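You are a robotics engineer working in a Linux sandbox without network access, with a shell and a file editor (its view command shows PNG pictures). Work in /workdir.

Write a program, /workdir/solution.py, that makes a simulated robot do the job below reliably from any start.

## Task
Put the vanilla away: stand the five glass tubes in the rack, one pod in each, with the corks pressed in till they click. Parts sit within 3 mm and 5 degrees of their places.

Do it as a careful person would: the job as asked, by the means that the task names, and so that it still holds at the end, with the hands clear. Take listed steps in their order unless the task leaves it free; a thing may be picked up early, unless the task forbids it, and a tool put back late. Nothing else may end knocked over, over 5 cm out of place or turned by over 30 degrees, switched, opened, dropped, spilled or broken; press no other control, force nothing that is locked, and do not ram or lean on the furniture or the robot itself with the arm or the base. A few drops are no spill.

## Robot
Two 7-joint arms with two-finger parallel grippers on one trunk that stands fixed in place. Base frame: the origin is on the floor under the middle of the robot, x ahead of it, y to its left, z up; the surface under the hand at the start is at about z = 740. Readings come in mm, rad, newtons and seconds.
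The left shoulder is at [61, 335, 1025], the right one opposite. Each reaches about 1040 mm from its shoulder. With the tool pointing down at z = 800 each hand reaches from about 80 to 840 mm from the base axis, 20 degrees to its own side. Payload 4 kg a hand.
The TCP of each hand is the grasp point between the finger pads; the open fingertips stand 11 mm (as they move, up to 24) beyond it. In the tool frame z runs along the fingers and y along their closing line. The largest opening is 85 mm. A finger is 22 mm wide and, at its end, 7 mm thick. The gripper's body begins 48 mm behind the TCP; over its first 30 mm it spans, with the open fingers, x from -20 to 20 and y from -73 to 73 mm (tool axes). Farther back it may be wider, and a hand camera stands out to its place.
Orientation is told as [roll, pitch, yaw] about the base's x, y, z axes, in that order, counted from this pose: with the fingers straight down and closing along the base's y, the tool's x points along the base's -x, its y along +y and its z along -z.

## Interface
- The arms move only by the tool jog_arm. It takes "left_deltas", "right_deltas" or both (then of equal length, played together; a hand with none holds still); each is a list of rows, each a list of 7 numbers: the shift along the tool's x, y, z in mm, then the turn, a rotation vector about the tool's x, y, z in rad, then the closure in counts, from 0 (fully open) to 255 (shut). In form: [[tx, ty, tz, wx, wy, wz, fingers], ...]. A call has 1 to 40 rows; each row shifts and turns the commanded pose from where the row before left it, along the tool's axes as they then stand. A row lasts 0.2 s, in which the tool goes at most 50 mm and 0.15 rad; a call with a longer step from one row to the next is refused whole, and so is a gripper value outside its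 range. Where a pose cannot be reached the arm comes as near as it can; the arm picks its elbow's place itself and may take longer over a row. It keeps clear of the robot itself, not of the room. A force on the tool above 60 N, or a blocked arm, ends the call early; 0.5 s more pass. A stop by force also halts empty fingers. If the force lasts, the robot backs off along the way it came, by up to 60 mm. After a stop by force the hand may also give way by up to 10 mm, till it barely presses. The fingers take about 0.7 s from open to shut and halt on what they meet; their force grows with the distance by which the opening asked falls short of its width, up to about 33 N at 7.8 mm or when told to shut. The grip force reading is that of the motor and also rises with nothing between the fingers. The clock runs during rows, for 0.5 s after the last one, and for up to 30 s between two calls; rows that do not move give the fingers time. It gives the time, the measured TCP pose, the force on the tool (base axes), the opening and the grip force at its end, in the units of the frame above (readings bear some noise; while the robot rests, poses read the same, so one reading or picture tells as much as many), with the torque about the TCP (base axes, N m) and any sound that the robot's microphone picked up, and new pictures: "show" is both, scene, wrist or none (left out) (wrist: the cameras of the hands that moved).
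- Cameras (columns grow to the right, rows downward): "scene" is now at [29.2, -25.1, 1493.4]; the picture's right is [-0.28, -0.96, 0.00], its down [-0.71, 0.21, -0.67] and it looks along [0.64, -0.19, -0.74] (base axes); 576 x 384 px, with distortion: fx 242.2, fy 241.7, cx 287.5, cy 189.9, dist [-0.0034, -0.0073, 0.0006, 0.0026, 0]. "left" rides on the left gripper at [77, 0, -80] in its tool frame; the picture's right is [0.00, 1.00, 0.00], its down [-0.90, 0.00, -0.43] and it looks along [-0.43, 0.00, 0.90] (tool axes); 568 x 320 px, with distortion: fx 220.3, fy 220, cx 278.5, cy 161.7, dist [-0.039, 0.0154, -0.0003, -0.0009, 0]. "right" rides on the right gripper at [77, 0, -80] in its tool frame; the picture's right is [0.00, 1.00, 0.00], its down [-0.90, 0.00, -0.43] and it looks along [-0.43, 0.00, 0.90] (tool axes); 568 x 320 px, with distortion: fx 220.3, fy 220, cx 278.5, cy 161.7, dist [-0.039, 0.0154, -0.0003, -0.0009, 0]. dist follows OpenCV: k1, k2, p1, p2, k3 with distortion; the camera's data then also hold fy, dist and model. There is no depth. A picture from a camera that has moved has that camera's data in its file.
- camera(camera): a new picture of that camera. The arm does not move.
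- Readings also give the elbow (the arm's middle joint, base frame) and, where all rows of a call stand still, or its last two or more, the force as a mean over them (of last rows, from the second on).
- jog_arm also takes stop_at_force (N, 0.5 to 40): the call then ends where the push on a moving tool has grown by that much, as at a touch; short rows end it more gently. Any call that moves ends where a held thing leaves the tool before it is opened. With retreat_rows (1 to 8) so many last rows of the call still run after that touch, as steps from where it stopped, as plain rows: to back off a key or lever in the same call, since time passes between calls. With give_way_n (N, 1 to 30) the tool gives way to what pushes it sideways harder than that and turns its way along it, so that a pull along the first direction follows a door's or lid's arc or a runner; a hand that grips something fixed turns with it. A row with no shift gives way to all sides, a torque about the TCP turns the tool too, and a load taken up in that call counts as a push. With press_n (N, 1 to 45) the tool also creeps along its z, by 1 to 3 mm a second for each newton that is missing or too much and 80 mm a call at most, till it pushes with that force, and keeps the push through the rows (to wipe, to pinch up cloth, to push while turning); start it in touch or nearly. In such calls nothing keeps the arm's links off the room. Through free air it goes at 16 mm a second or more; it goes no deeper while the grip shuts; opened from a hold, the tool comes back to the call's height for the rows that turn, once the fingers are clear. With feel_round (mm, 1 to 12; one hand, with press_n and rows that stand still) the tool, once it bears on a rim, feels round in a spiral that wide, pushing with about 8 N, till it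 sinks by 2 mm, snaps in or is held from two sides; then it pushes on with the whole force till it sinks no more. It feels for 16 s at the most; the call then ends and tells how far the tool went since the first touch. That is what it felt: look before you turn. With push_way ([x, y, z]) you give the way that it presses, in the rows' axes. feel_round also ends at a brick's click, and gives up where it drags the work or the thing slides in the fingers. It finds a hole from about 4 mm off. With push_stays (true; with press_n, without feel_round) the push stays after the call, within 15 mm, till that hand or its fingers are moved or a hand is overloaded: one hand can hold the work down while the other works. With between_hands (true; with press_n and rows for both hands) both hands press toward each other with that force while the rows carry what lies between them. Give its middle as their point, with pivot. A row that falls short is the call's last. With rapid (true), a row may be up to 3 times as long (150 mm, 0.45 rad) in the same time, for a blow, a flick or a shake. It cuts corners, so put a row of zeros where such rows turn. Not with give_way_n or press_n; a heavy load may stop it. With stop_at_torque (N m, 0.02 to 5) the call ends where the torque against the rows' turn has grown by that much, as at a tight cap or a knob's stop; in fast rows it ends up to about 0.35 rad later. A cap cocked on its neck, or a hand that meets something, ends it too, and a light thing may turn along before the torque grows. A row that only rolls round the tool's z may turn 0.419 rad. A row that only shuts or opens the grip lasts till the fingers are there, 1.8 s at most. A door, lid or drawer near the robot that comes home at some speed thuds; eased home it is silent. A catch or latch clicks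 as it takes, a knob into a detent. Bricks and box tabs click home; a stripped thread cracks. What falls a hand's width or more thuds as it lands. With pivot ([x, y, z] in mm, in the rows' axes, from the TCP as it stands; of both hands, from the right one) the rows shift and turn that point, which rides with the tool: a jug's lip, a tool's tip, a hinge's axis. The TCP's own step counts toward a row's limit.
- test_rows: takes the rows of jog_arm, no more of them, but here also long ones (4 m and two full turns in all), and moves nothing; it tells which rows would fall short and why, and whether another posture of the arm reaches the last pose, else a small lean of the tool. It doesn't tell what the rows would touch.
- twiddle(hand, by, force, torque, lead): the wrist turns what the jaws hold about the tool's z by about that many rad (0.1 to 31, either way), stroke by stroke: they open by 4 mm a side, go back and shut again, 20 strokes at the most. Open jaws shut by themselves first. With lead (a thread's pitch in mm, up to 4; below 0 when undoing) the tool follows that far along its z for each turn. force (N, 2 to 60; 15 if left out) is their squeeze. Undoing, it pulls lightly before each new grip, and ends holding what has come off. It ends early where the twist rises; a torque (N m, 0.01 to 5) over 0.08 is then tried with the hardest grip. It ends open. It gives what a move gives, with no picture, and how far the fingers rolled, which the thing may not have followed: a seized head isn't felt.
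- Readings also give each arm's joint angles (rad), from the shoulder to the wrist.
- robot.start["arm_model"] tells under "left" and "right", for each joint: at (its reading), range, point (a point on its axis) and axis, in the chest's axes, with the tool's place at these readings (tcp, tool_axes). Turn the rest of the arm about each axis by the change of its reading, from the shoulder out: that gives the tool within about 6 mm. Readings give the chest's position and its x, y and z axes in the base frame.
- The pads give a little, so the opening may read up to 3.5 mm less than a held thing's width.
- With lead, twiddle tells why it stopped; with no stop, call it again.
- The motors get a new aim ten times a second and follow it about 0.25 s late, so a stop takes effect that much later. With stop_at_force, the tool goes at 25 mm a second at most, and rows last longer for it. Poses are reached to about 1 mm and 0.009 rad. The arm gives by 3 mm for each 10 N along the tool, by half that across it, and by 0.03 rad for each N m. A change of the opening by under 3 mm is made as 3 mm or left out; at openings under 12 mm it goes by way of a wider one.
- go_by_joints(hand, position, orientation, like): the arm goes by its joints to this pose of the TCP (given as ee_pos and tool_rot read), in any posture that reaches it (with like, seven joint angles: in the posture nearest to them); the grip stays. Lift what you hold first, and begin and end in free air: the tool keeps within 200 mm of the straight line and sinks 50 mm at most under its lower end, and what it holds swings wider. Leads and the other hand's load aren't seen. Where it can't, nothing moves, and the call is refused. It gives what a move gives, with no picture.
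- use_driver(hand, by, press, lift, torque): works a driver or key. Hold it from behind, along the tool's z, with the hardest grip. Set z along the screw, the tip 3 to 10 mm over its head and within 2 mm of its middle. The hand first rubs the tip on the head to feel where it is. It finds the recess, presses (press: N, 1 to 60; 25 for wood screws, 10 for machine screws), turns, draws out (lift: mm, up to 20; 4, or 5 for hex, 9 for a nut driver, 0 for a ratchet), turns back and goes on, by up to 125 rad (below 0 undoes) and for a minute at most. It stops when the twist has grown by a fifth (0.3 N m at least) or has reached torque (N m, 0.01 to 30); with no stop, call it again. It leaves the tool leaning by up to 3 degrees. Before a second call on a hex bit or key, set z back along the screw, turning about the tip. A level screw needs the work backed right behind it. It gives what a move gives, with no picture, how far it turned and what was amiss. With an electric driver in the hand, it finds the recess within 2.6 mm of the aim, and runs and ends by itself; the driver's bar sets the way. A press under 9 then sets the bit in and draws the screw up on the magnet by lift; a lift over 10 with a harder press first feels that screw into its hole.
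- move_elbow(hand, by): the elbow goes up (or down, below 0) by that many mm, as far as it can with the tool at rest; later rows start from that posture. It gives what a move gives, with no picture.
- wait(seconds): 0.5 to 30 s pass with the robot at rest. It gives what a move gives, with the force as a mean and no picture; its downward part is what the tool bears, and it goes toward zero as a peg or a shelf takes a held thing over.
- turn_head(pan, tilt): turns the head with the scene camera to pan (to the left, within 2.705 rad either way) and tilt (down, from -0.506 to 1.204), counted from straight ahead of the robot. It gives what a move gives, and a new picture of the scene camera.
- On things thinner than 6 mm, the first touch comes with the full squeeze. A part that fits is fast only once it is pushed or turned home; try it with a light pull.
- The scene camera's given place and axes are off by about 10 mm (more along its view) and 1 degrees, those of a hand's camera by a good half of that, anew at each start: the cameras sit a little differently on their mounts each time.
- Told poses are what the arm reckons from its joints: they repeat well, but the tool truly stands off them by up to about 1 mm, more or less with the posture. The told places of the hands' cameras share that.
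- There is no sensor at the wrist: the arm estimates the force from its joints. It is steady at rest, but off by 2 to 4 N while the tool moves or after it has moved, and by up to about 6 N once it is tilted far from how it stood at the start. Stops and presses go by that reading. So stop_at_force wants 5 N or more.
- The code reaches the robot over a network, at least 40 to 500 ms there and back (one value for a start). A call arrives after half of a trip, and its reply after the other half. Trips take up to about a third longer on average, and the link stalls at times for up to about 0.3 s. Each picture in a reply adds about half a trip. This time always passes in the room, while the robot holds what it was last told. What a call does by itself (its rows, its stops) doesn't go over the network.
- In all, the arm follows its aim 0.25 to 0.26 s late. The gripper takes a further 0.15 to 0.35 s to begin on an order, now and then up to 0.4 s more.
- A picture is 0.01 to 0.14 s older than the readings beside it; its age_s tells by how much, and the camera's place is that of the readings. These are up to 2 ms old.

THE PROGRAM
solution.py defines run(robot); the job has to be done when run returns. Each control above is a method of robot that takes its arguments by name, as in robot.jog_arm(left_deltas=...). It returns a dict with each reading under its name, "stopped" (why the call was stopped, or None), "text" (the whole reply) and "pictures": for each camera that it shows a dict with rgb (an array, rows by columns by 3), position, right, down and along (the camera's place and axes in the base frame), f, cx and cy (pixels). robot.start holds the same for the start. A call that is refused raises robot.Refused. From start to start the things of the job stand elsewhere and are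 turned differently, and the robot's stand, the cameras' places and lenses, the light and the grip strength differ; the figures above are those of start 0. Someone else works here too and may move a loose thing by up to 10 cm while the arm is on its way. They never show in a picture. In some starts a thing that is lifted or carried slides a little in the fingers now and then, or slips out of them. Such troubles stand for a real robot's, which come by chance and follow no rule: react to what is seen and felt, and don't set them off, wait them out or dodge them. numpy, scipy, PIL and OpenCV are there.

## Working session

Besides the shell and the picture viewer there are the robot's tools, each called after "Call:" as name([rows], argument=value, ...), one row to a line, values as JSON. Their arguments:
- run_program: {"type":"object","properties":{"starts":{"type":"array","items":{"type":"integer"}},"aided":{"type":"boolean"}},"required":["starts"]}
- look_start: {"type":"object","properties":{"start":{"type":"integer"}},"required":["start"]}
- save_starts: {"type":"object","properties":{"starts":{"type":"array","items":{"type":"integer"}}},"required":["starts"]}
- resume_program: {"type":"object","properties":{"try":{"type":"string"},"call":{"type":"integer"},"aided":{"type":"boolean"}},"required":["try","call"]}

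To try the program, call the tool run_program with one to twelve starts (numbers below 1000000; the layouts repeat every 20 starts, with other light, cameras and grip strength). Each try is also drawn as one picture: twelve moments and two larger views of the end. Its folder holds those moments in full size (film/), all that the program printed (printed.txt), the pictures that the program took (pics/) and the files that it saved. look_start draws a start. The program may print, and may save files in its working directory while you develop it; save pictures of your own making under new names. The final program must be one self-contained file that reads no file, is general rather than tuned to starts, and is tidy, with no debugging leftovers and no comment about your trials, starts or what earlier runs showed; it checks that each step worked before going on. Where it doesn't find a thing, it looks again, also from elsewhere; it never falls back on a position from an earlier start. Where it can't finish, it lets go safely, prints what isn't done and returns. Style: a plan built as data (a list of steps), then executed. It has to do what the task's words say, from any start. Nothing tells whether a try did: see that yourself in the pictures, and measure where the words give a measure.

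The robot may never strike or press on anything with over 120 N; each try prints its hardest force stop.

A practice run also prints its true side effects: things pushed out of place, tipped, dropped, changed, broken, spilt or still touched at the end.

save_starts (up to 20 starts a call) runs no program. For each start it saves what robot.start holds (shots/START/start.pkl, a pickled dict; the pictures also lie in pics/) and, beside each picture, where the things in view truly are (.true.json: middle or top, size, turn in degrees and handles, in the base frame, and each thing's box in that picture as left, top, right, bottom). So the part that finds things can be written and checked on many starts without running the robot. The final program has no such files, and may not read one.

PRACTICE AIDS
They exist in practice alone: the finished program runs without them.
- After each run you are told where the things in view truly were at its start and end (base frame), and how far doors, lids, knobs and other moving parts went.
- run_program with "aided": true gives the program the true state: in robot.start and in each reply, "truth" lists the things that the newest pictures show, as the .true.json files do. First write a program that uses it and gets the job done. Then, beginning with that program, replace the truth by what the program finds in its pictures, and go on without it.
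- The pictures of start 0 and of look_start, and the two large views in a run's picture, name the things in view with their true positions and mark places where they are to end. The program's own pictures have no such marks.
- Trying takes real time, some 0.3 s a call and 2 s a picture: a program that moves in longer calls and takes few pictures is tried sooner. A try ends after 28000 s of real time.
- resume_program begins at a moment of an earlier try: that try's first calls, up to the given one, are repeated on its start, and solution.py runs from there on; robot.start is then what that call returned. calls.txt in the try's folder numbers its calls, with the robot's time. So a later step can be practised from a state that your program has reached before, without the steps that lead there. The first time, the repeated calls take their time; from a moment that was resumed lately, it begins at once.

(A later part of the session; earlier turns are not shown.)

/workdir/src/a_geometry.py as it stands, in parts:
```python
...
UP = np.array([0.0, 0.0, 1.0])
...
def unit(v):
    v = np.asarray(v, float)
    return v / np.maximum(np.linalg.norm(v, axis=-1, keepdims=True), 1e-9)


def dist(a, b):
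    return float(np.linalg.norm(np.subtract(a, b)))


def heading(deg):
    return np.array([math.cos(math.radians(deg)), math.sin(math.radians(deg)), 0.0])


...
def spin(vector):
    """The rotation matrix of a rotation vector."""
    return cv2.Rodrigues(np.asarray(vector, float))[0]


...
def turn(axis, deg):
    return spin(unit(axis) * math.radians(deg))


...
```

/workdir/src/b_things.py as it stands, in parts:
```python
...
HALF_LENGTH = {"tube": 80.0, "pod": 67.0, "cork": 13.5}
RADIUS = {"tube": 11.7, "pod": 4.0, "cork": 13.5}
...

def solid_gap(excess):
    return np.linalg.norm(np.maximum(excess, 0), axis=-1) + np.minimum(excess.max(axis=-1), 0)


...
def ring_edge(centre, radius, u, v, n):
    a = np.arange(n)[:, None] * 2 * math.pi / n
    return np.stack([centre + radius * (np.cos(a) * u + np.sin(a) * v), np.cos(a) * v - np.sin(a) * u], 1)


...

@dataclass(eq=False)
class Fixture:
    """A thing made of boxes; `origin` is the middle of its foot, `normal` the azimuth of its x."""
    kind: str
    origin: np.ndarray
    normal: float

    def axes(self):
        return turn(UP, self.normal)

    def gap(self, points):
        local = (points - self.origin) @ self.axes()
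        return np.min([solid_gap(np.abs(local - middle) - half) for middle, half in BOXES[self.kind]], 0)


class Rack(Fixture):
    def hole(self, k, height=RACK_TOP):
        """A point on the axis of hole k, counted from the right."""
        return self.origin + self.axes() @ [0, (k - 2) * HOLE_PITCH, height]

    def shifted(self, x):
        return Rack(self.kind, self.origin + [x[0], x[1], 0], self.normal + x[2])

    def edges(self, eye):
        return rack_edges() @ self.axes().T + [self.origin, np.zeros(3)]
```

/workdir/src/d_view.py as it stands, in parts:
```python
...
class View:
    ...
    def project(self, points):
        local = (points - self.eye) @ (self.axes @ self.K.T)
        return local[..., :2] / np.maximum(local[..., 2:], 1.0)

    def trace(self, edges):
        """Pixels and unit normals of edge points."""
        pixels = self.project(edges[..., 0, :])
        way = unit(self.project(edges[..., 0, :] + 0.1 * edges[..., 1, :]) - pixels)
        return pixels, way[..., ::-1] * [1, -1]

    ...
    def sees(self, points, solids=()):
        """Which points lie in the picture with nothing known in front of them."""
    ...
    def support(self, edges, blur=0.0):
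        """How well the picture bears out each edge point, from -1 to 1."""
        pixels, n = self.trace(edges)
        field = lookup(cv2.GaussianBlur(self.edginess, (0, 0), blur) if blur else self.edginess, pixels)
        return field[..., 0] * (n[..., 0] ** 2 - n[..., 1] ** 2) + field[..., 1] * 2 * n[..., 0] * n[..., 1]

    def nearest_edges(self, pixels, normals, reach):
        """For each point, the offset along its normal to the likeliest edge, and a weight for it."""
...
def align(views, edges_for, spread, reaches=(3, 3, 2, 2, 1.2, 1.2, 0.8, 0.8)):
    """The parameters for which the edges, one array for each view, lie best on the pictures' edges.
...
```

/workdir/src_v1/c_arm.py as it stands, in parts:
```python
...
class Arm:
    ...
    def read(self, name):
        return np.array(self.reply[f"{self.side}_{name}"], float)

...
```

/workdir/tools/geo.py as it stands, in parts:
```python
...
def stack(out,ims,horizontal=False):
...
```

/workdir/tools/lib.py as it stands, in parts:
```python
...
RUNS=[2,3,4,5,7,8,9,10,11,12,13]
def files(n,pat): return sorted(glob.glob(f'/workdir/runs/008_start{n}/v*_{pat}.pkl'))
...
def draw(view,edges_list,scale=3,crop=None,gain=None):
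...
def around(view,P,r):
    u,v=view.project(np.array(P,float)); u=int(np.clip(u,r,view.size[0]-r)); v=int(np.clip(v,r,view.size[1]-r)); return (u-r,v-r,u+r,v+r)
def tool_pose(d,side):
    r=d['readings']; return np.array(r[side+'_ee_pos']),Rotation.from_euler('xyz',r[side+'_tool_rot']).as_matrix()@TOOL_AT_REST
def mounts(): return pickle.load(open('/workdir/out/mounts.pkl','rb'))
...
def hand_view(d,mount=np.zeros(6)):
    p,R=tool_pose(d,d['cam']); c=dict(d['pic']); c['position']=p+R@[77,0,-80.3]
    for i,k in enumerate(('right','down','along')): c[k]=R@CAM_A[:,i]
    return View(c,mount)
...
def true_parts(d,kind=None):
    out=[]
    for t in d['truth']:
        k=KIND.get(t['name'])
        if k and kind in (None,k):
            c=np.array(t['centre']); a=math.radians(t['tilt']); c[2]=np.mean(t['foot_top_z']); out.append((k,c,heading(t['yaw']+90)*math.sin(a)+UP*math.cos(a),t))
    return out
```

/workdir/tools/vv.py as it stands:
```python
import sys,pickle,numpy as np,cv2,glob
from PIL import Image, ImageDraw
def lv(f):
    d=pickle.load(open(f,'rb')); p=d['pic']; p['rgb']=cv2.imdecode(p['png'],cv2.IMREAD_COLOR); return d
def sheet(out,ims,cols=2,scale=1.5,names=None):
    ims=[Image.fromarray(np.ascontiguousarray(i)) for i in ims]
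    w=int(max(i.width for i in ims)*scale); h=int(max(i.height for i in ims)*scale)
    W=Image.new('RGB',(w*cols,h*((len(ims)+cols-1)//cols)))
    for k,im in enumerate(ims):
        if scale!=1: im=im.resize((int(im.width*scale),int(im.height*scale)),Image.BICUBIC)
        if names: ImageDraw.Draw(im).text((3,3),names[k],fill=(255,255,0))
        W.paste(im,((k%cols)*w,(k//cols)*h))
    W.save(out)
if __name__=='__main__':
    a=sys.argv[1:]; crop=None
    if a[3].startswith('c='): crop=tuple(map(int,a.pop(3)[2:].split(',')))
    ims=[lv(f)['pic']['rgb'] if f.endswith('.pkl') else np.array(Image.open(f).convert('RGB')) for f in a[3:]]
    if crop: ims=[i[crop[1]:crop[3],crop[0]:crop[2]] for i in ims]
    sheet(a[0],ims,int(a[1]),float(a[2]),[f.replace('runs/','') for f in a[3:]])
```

View /workdir/out/a.png

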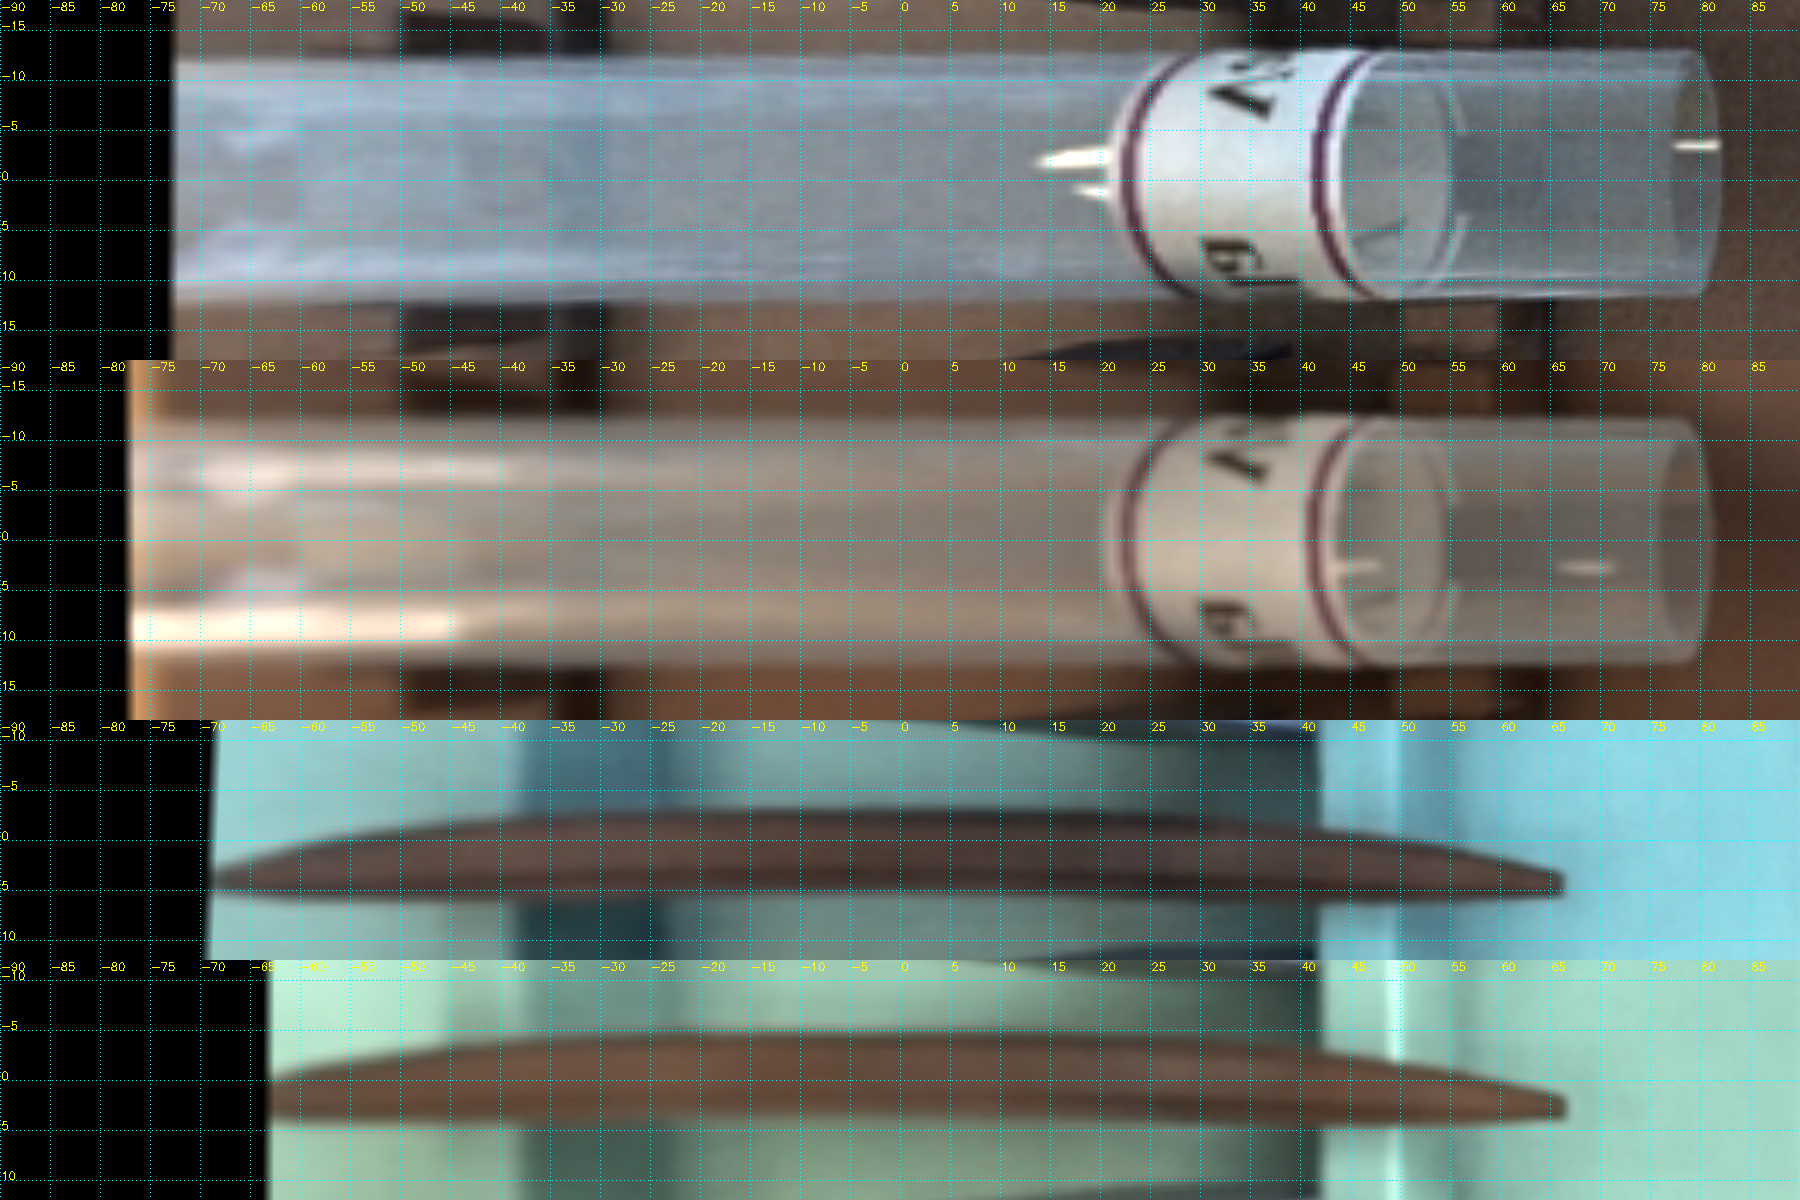

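View /workdir/out/b.png

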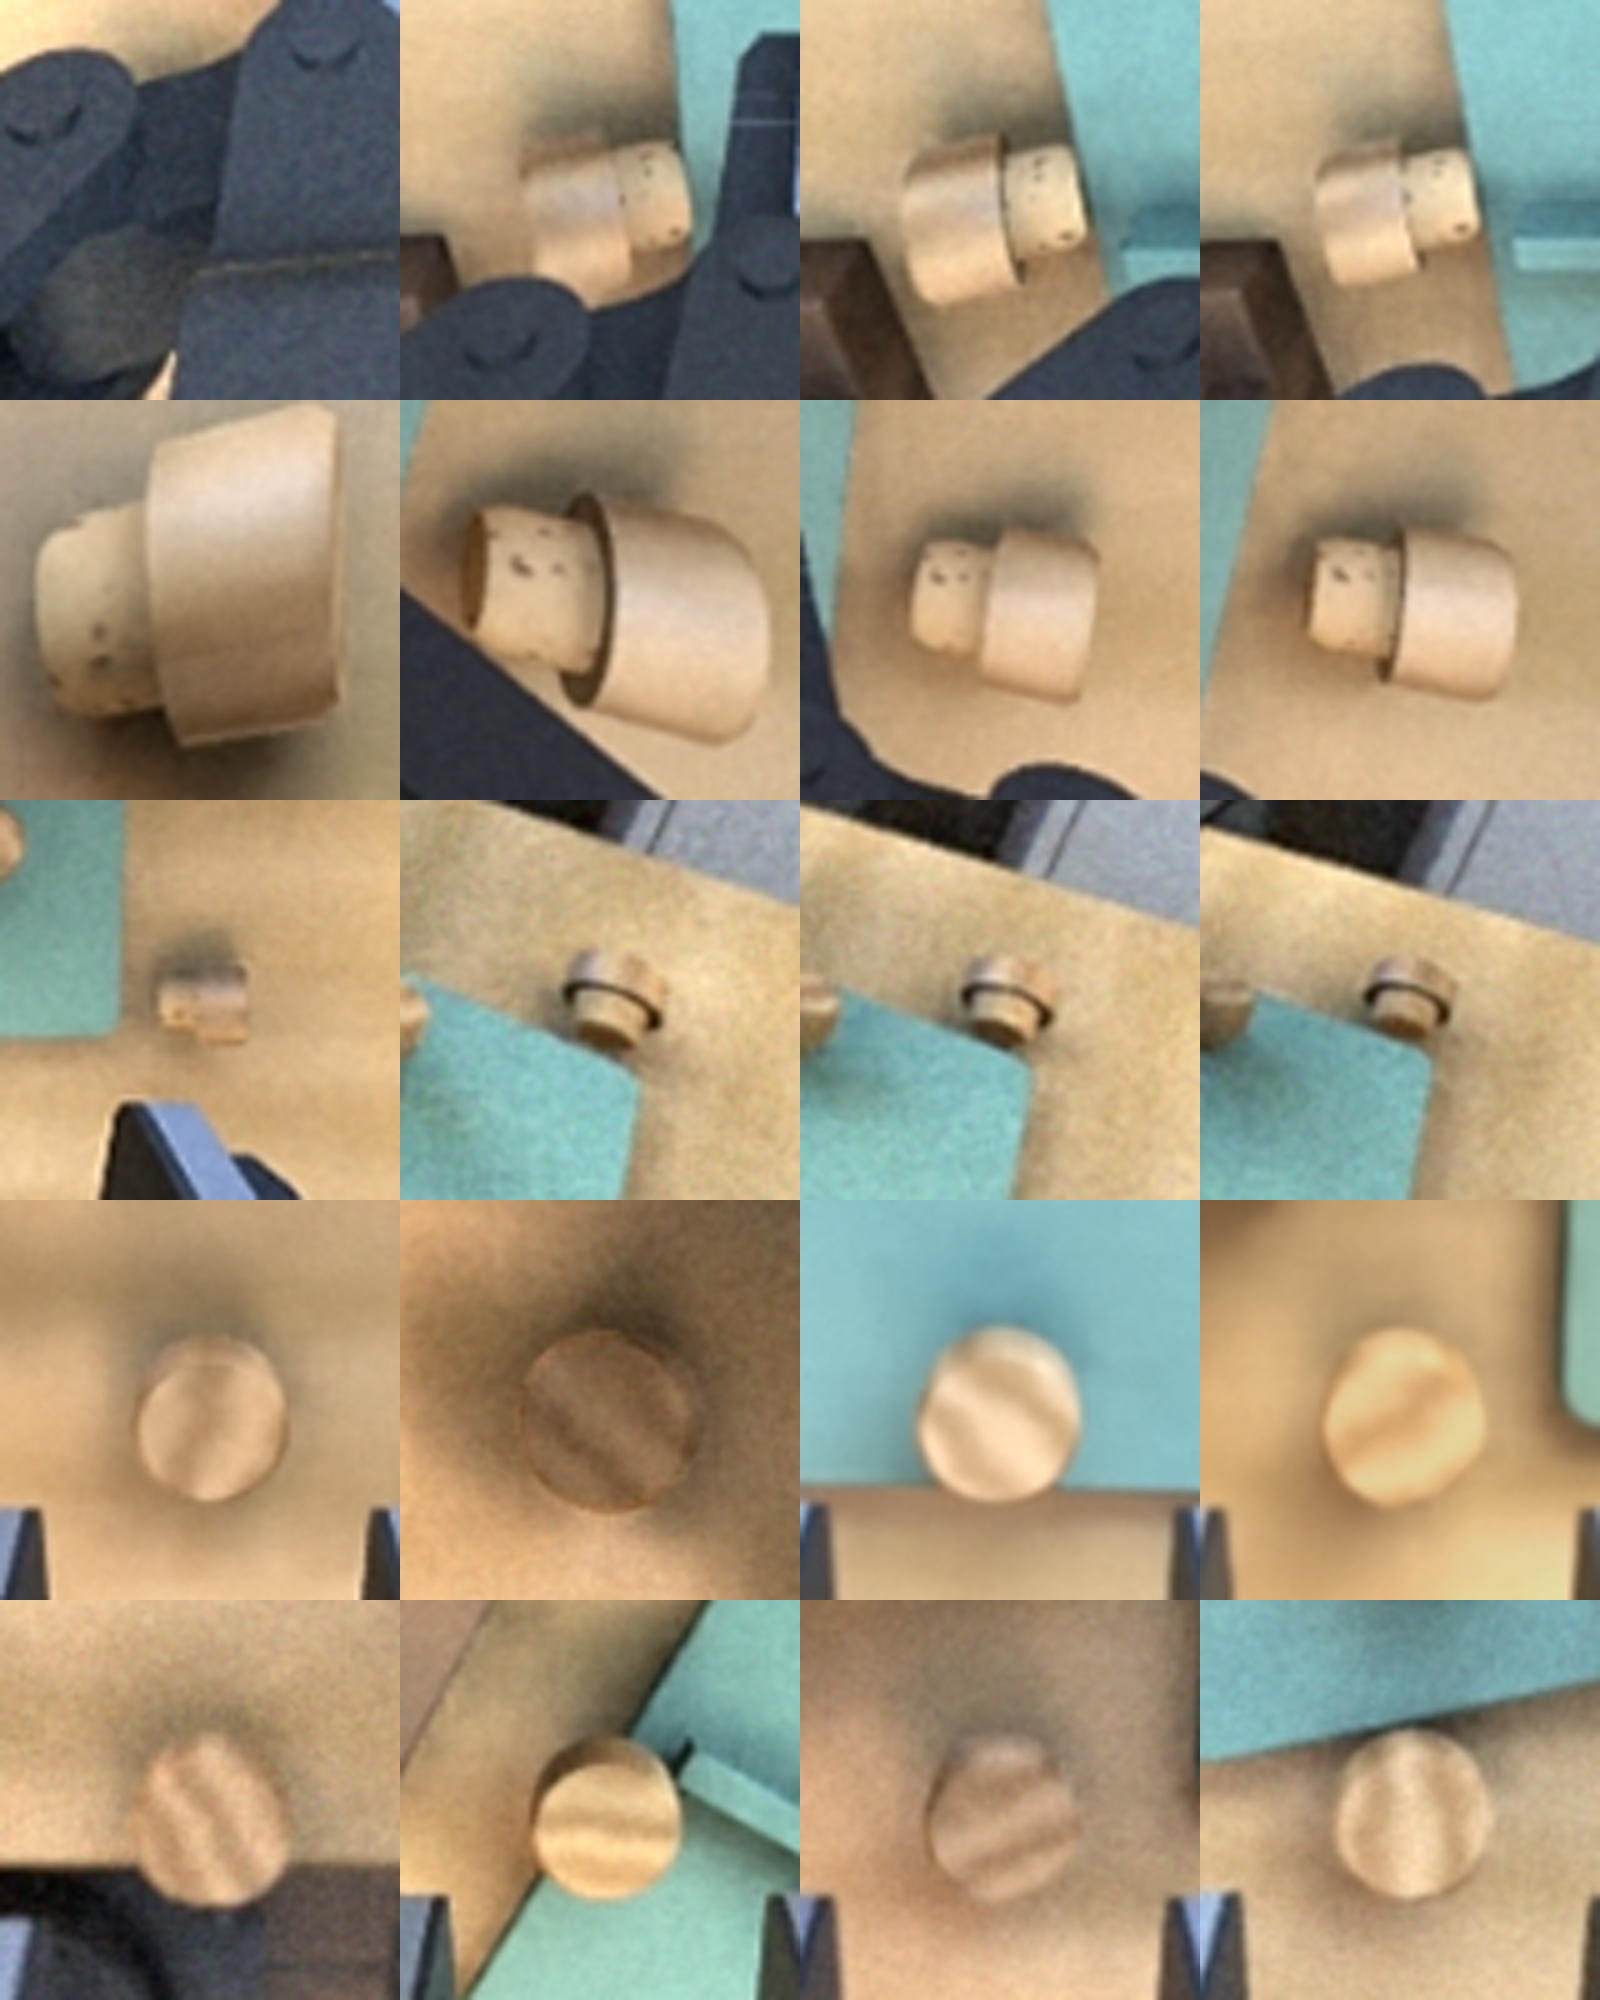

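```bash
cd /workdir && python - <<'E'
s=open('src/b_things.py').read()
s=s.replace('''def solid_gap''','''# Outlines as (place along the axis, radius), and the rings that show as edges.
PROFILE = {"tube": ((-80, 9.0), (-76, 11.6), (80, 11.6)),
           "pod": ((-67, 1.2), (-60, 2.2), (-50, 3.5), (-30, 4.3), (30, 4.3), (50, 3.5), (60, 2.2), (67, 1.2)),
           "cork": ((-13.5, 8.5), (-10, 9.4), (-2.5, 9.7), (-2.4, 13.5), (12, 13.5), (13.5, 12.3))}
RINGS = {"tube": ((-80, 9.0), (31.6, 11.8), (47.3, 11.8), (80, 11.6)), "pod": ((-67, 1.2), (67, 1.2)),
         "cork": ((-13.5, 8.5), (-2.4, 13.5), (12, 13.5))}
BOW = {"tube": 0.0, "pod": 3.4, "cork": 0.0}


def solid_gap''',1)
s+='''

@dataclass(eq=False)
class Part:
    """A tube, pod or cork. `axis` points to the end that belongs on top, `side` is where a pod's ends bend to."""
    kind: str
    centre: np.ndarray
    axis: np.ndarray
    side: np.ndarray

    @classmethod
    def resting(cls, kind, centre, az=0.0, tilt=0.0, bend=1):
        return cls(kind, np.array(centre, float), turn(heading(az + 90), tilt) @ UP, bend * heading(az + 90))

    def along(self, s):
        bow = BOW[self.kind] * (np.square(s) / HALF_LENGTH[self.kind] ** 2 - 0.1)
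        return self.centre + np.multiply.outer(s, self.axis) + np.multiply.outer(bow, self.side)

    @property
    def foot(self):
        return self.along(-HALF_LENGTH[self.kind])

    def from_tool(self, p, R):
        return Part(self.kind, p + R @ self.centre, R @ self.axis, R @ self.side)

    def to_tool(self, p, R):
        return self.from_tool(-R.T @ p, R.T)

    def shifted(self, x):
        """Moved by x[:3] mm and turned about its middle by x[3:] degrees."""
        R = spin(np.radians(x[3:]))
        return Part(self.kind, self.centre + x[:3], R @ self.axis, R @ self.side)

    def gap(self, points):
        s = (points - self.centre) @ self.axis
        across = np.linalg.norm(points - self.along(s), axis=-1) - np.interp(s, *zip(*PROFILE[self.kind]))
        return solid_gap(np.stack([across, np.abs(s) - HALF_LENGTH[self.kind]], -1))

    def cloud(self):
        half = HALF_LENGTH[self.kind]
        ring = ring_edge(0, RADIUS[self.kind], self.side, np.cross(self.axis, self.side), 4)[:, 0]
        return (self.along(np.linspace(-half, half, 9))[:, None] + ring).reshape(-1, 3)

    def edges(self, eye):
        """Its two flanks as seen from the eye, and its rings."""
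        half, (places, radii) = HALF_LENGTH[self.kind], zip(*PROFILE[self.kind])
        toward = eye - self.centre - self.axis * ((eye - self.centre) @ self.axis)
        facing = min(0.9, RADIUS[self.kind] / max(np.linalg.norm(toward), 1e-6))
        flank = np.cross(self.axis, unit(toward)) * math.sqrt(1 - facing ** 2)
        s = np.linspace(1.5 - half, half - 2.5, 9 if half < 20 else 28)[:, None] + [0, 0.01]
        edges = []
        for outward in (unit(toward) * facing + flank, unit(toward) * facing - flank):
            pair = self.along(s) + np.interp(s, places, radii)[..., None] * outward
            edges.append(np.stack([pair[:, 0], unit(pair[:, 1] - pair[:, 0])], 1))
        for place, radius in RINGS[self.kind]:
            count = 4 * math.ceil(radius / 2)
            edges.append(ring_edge(self.along(place), radius, self.side, np.cross(self.axis, self.side), count))
        return np.vstack(edges)
'''
open('src/b_things.py','w').write(s)
E
cat >> tools/lib.py <<'E'
def tp(P):
    k,c,a,t=P; return Part.resting(k,c,t['yaw']+90,t['tilt'])
def fit_part(P,views,spread,reaches=(3,3,2,2,1.2,1.2,.8,.8)):
    seen=[v.sees(P.edges(v.eye)[:,0],[P]) for v in views]
    x=align(views,lambda x:[P.shifted(x).edges(v.eye)[s] for v,s in zip(views,seen)],spread,reaches); Q=P.shifted(x)
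    return Q,x,[float(v.support(Q.edges(v.eye)[s]).mean()) for v,s in zip(views,seen)]
E
cat > /tmp/p1.py <<'E'
exec(open('/workdir/tools/lib.py').read())
M=mounts(); ims=[]
for kind,side in (('tube','left'),('pod','right'),('cork','right')):
  X=[];S=[];RR=[];RS=[];W=[]
  for n in RUNS:
    pre=files(n,f'pre_{kind}_{side}')
    for f in files(n,f'at_{kind}_{side}'):
        g=[q for q in pre if q<f][-1]; d=lv(f); views=[hand_view(lv(g),M[n,side]),hand_view(d,M[n,side])]; p,R=tool_pose(d,side)
        P=tp(min(true_parts(d,kind),key=lambda P:dist(P[1],p)))
        Q,x,s=fit_part(P,views,[3,3,3,2,2,2] if kind!='cork' else [3,3,3,.01,.01,.01]); X.append(x); S.append(s)
        for v in views:
            e=Q.edges(v.eye); m=v.sees(e[:,0],[Q]); px,nn=v.trace(e); o,w=v.nearest_edges(px,nn,1.5)
            sa=(e[:,0]-Q.centre)@Q.axis; rad=unit(e[:,0]-Q.along(sa)); Jr=((v.project(e[:,0]+.1*rad)-px)*nn).sum(1)*10; Js=((v.project(e[:,0]+.1*Q.axis)-px)*nn).sum(1)*10
            RR.append((o,w*m,Jr,Js))
        if len(X) in (7,30): ims+=[draw(v,[(Q.edges(v.eye)[v.sees(Q.edges(v.eye)[:,0],[Q])],(0,255,0))],3 if kind!='cork' else 6,around(v,Q.centre,80 if kind!='cork' else 40)) for v in views]
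  X=np.array(X); print(kind,X.mean(0),X.std(0),np.abs(X).max(0),'support',np.mean(S,0),np.min(S,0))
  o,w,Jr,Js=(np.array(a) for a in zip(*RR)); nf=9 if kind=='cork' else 28
  print(' flank dr',((o*w*Jr).sum(0)/(w*Jr*Jr+1e-9).sum(0))[:2*nf].reshape(2,-1)[:,::1 if nf==9 else 2])
  i=2*nf
  for pl,r in RINGS[kind]:
    c=4*math.ceil(r/2); sl=slice(i,i+c); i+=c; A=np.stack([Jr[:,sl].ravel(),Js[:,sl].ravel()],1); ww=w[:,sl].ravel()
    print(' ring',pl,r,'dr,ds',np.linalg.solve(A.T*ww@A+np.eye(2),A.T*ww@o[:,sl].ravel()),ww.sum().round())
sheet('out/a.png',ims,4,1)
E
python /tmp/p1.py
```

```text
tube [ 0.2  -0.1   1.7   0.05  1.48  0.02] [0.5  0.35 0.9  0.22 1.3  0.35] [1.68 0.89 3.59 0.71 3.69 0.68] support [0.68 0.69] [0.53 0.59]
 flank dr [[ 0.    0.   -0.06  0.13  0.2   0.16  0.21  0.25  0.3   0.3   0.36  0.45  0.24  0.27]
 [ 0.   -0.03 -0.12  0.05  0.19  0.18  0.16  0.21  0.24  0.29  0.31  0.35  0.2   0.2 ]]
 ring -80 9.0 dr,ds [-0.87 -0.19] 66.0
 ring 31.6 11.8 dr,ds [0.06 0.07] 1058.0
 ring 47.3 11.8 dr,ds [0.31 0.6 ] 855.0
 ring 80 11.6 dr,ds [-0.14 -0.08] 1440.0
pod [-0.35 -0.44  0.56 -0.    0.65 -0.01] [0.62 0.8  0.7  0.09 0.31 0.19] [1.59 1.76 1.89 0.26 1.23 0.43] support [0.82 0.86] [0.77 0.79]
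 flank dr [[-0.1   0.24  0.13  0.22 -0.01 -0.06 -0.11 -0.12 -0.08 -0.03 -0.03  0.08 -0.21  0.08]
 [-0.17  0.05 -0.04  0.18  0.04 -0.01  0.01  0.04  0.05  0.09  0.02  0.06 -0.22 -0.02]]
 ring -67 1.2 dr,ds [0.18 2.09] 106.0
 ring 67 1.2 dr,ds [0.   0.09] 322.0
cork [-1.25 -0.18 -1.43  0.    0.   -0.  ] [0.73 0.72 1.14 0.   0.   0.  ] [2.54 2.01 4.14 0.   0.   0.  ] support [0.62 0.63] [0.15 0.21]
 flank dr [[ 0.    0.    0.    0.   -0.07 -0.01 -0.08 -0.09 -0.09]
 [ 0.    0.    0.    0.   -0.08 -0.07 -0.11 -0.13 -0.16]]
 ring -13.5 8.5 dr,ds [0.38 0.52] 19.0
 ring -2.4 13.5 dr,ds [-0.09  0.21] 726.0
 ring 12 13.5 dr,ds [-0.08 -0.26] 1284.0
```

View /workdir/out/a.png

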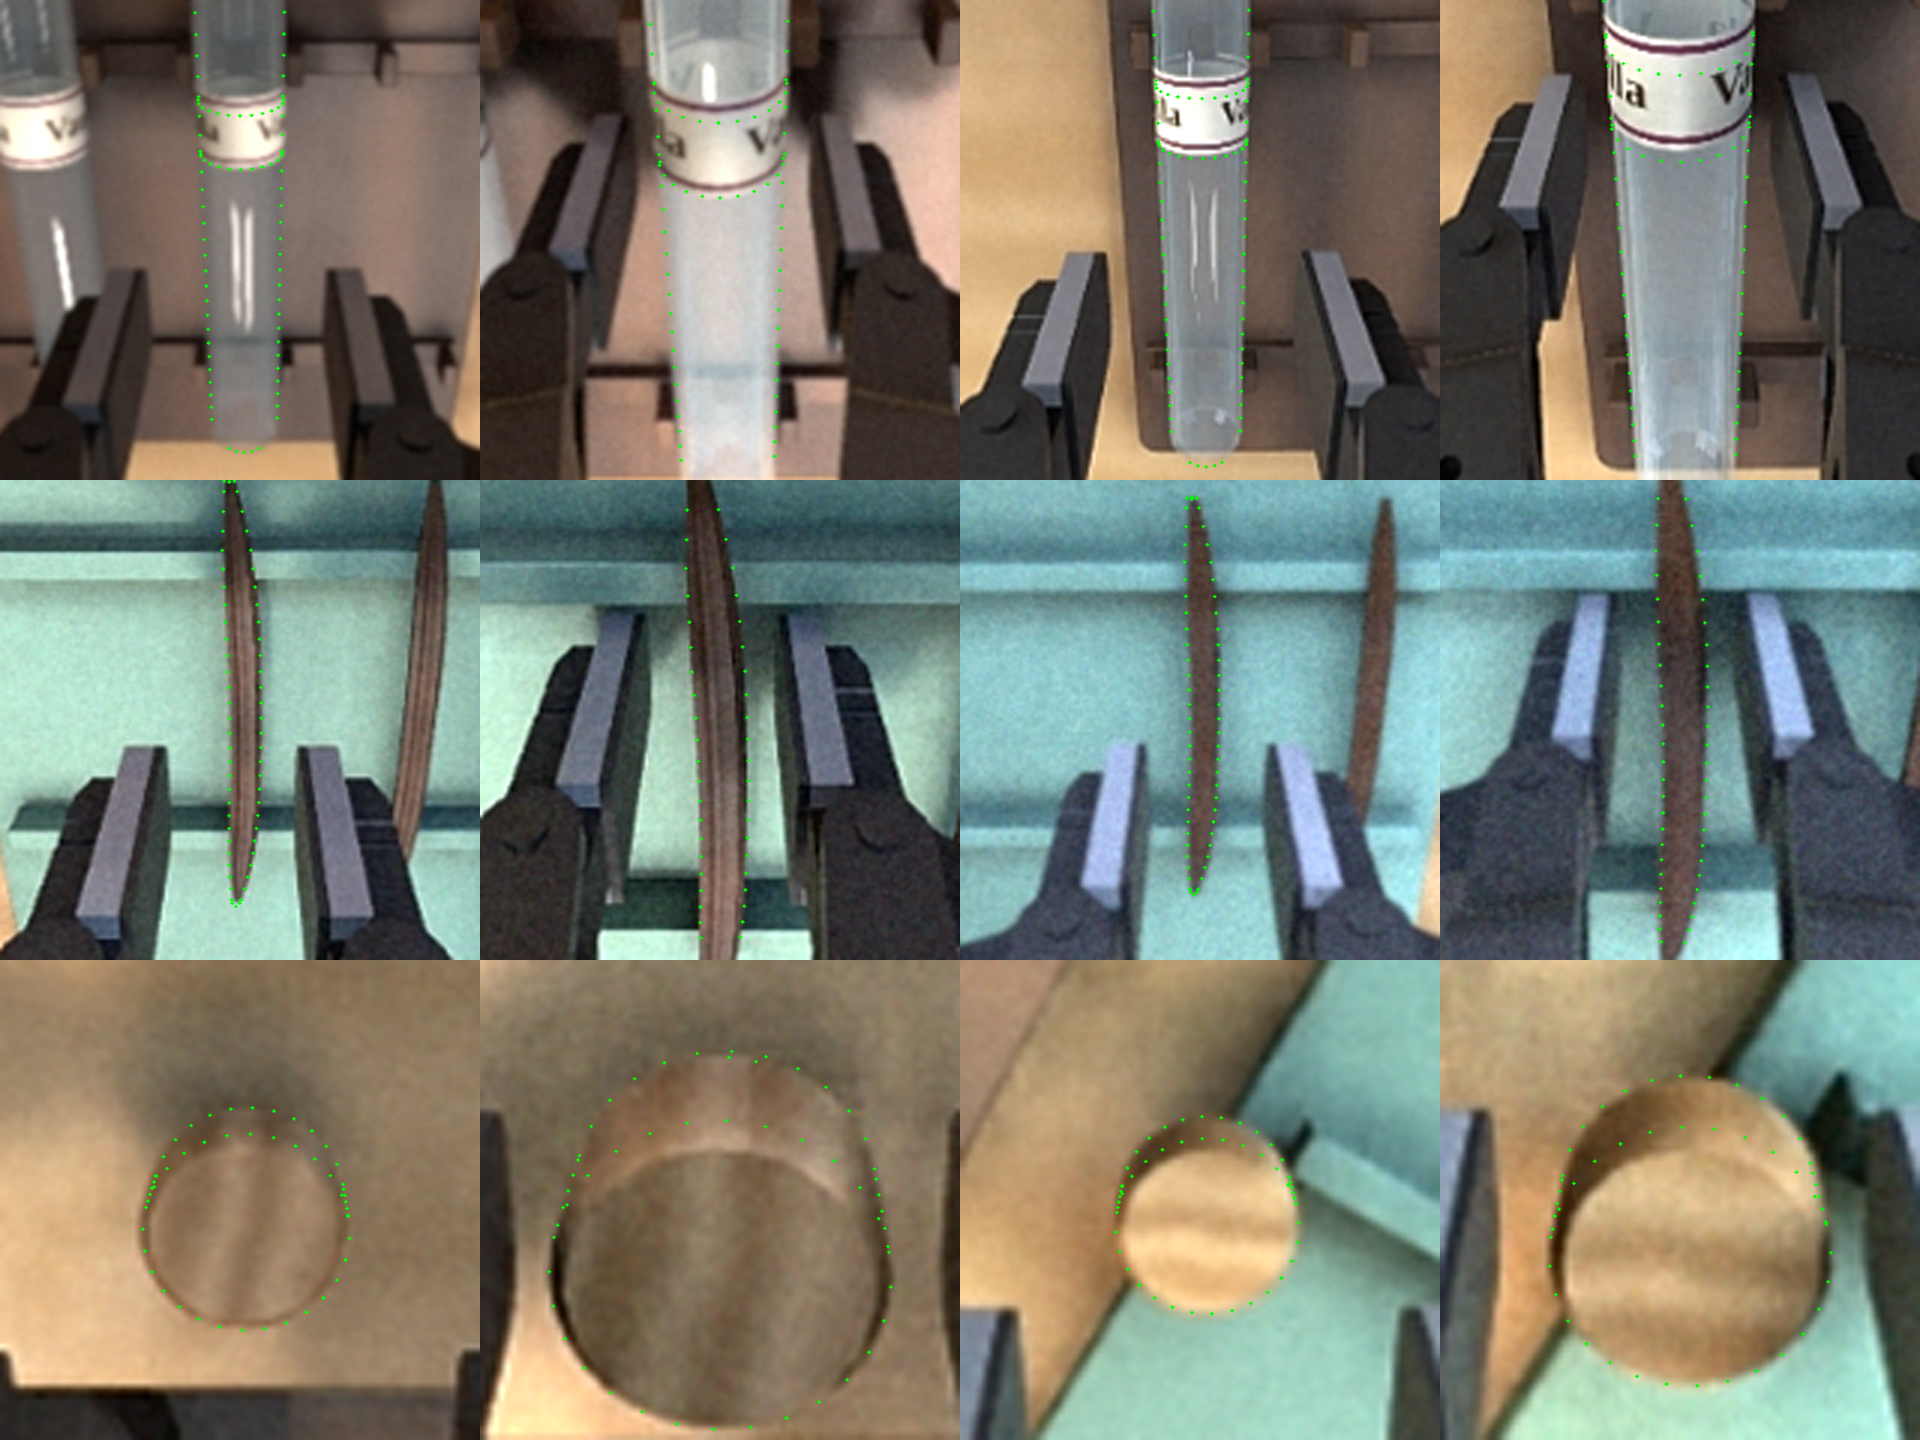

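```bash
cd /workdir; ls; wc -l src/* tools/* src_v1/*
```

```text
out
pics
runs
shots
solution.py
src
src_v1
start0
tools
   62 src/a_geometry.py
  145 src/b_things.py
  211 src/c_arm.py
  114 src/d_view.py
  166 src/x_aided.py
  146 tools/aided1.py
   34 tools/base.py
   77 tools/core.py
   45 tools/fake.py
   40 tools/geo.py
   27 tools/k1.py
   14 tools/k2.py
   24 tools/kin.py
   54 tools/lib.py
   15 tools/m1.py
   15 tools/m2.py
    4 tools/m3.py
   20 tools/sheet.py
   11 tools/summ.py
   19 tools/vv.py
   62 src_v1/a_geometry.py
   87 src_v1/b_things.py
  211 src_v1/c_arm.py
  166 src_v1/x_aided.py
 1769 total
```

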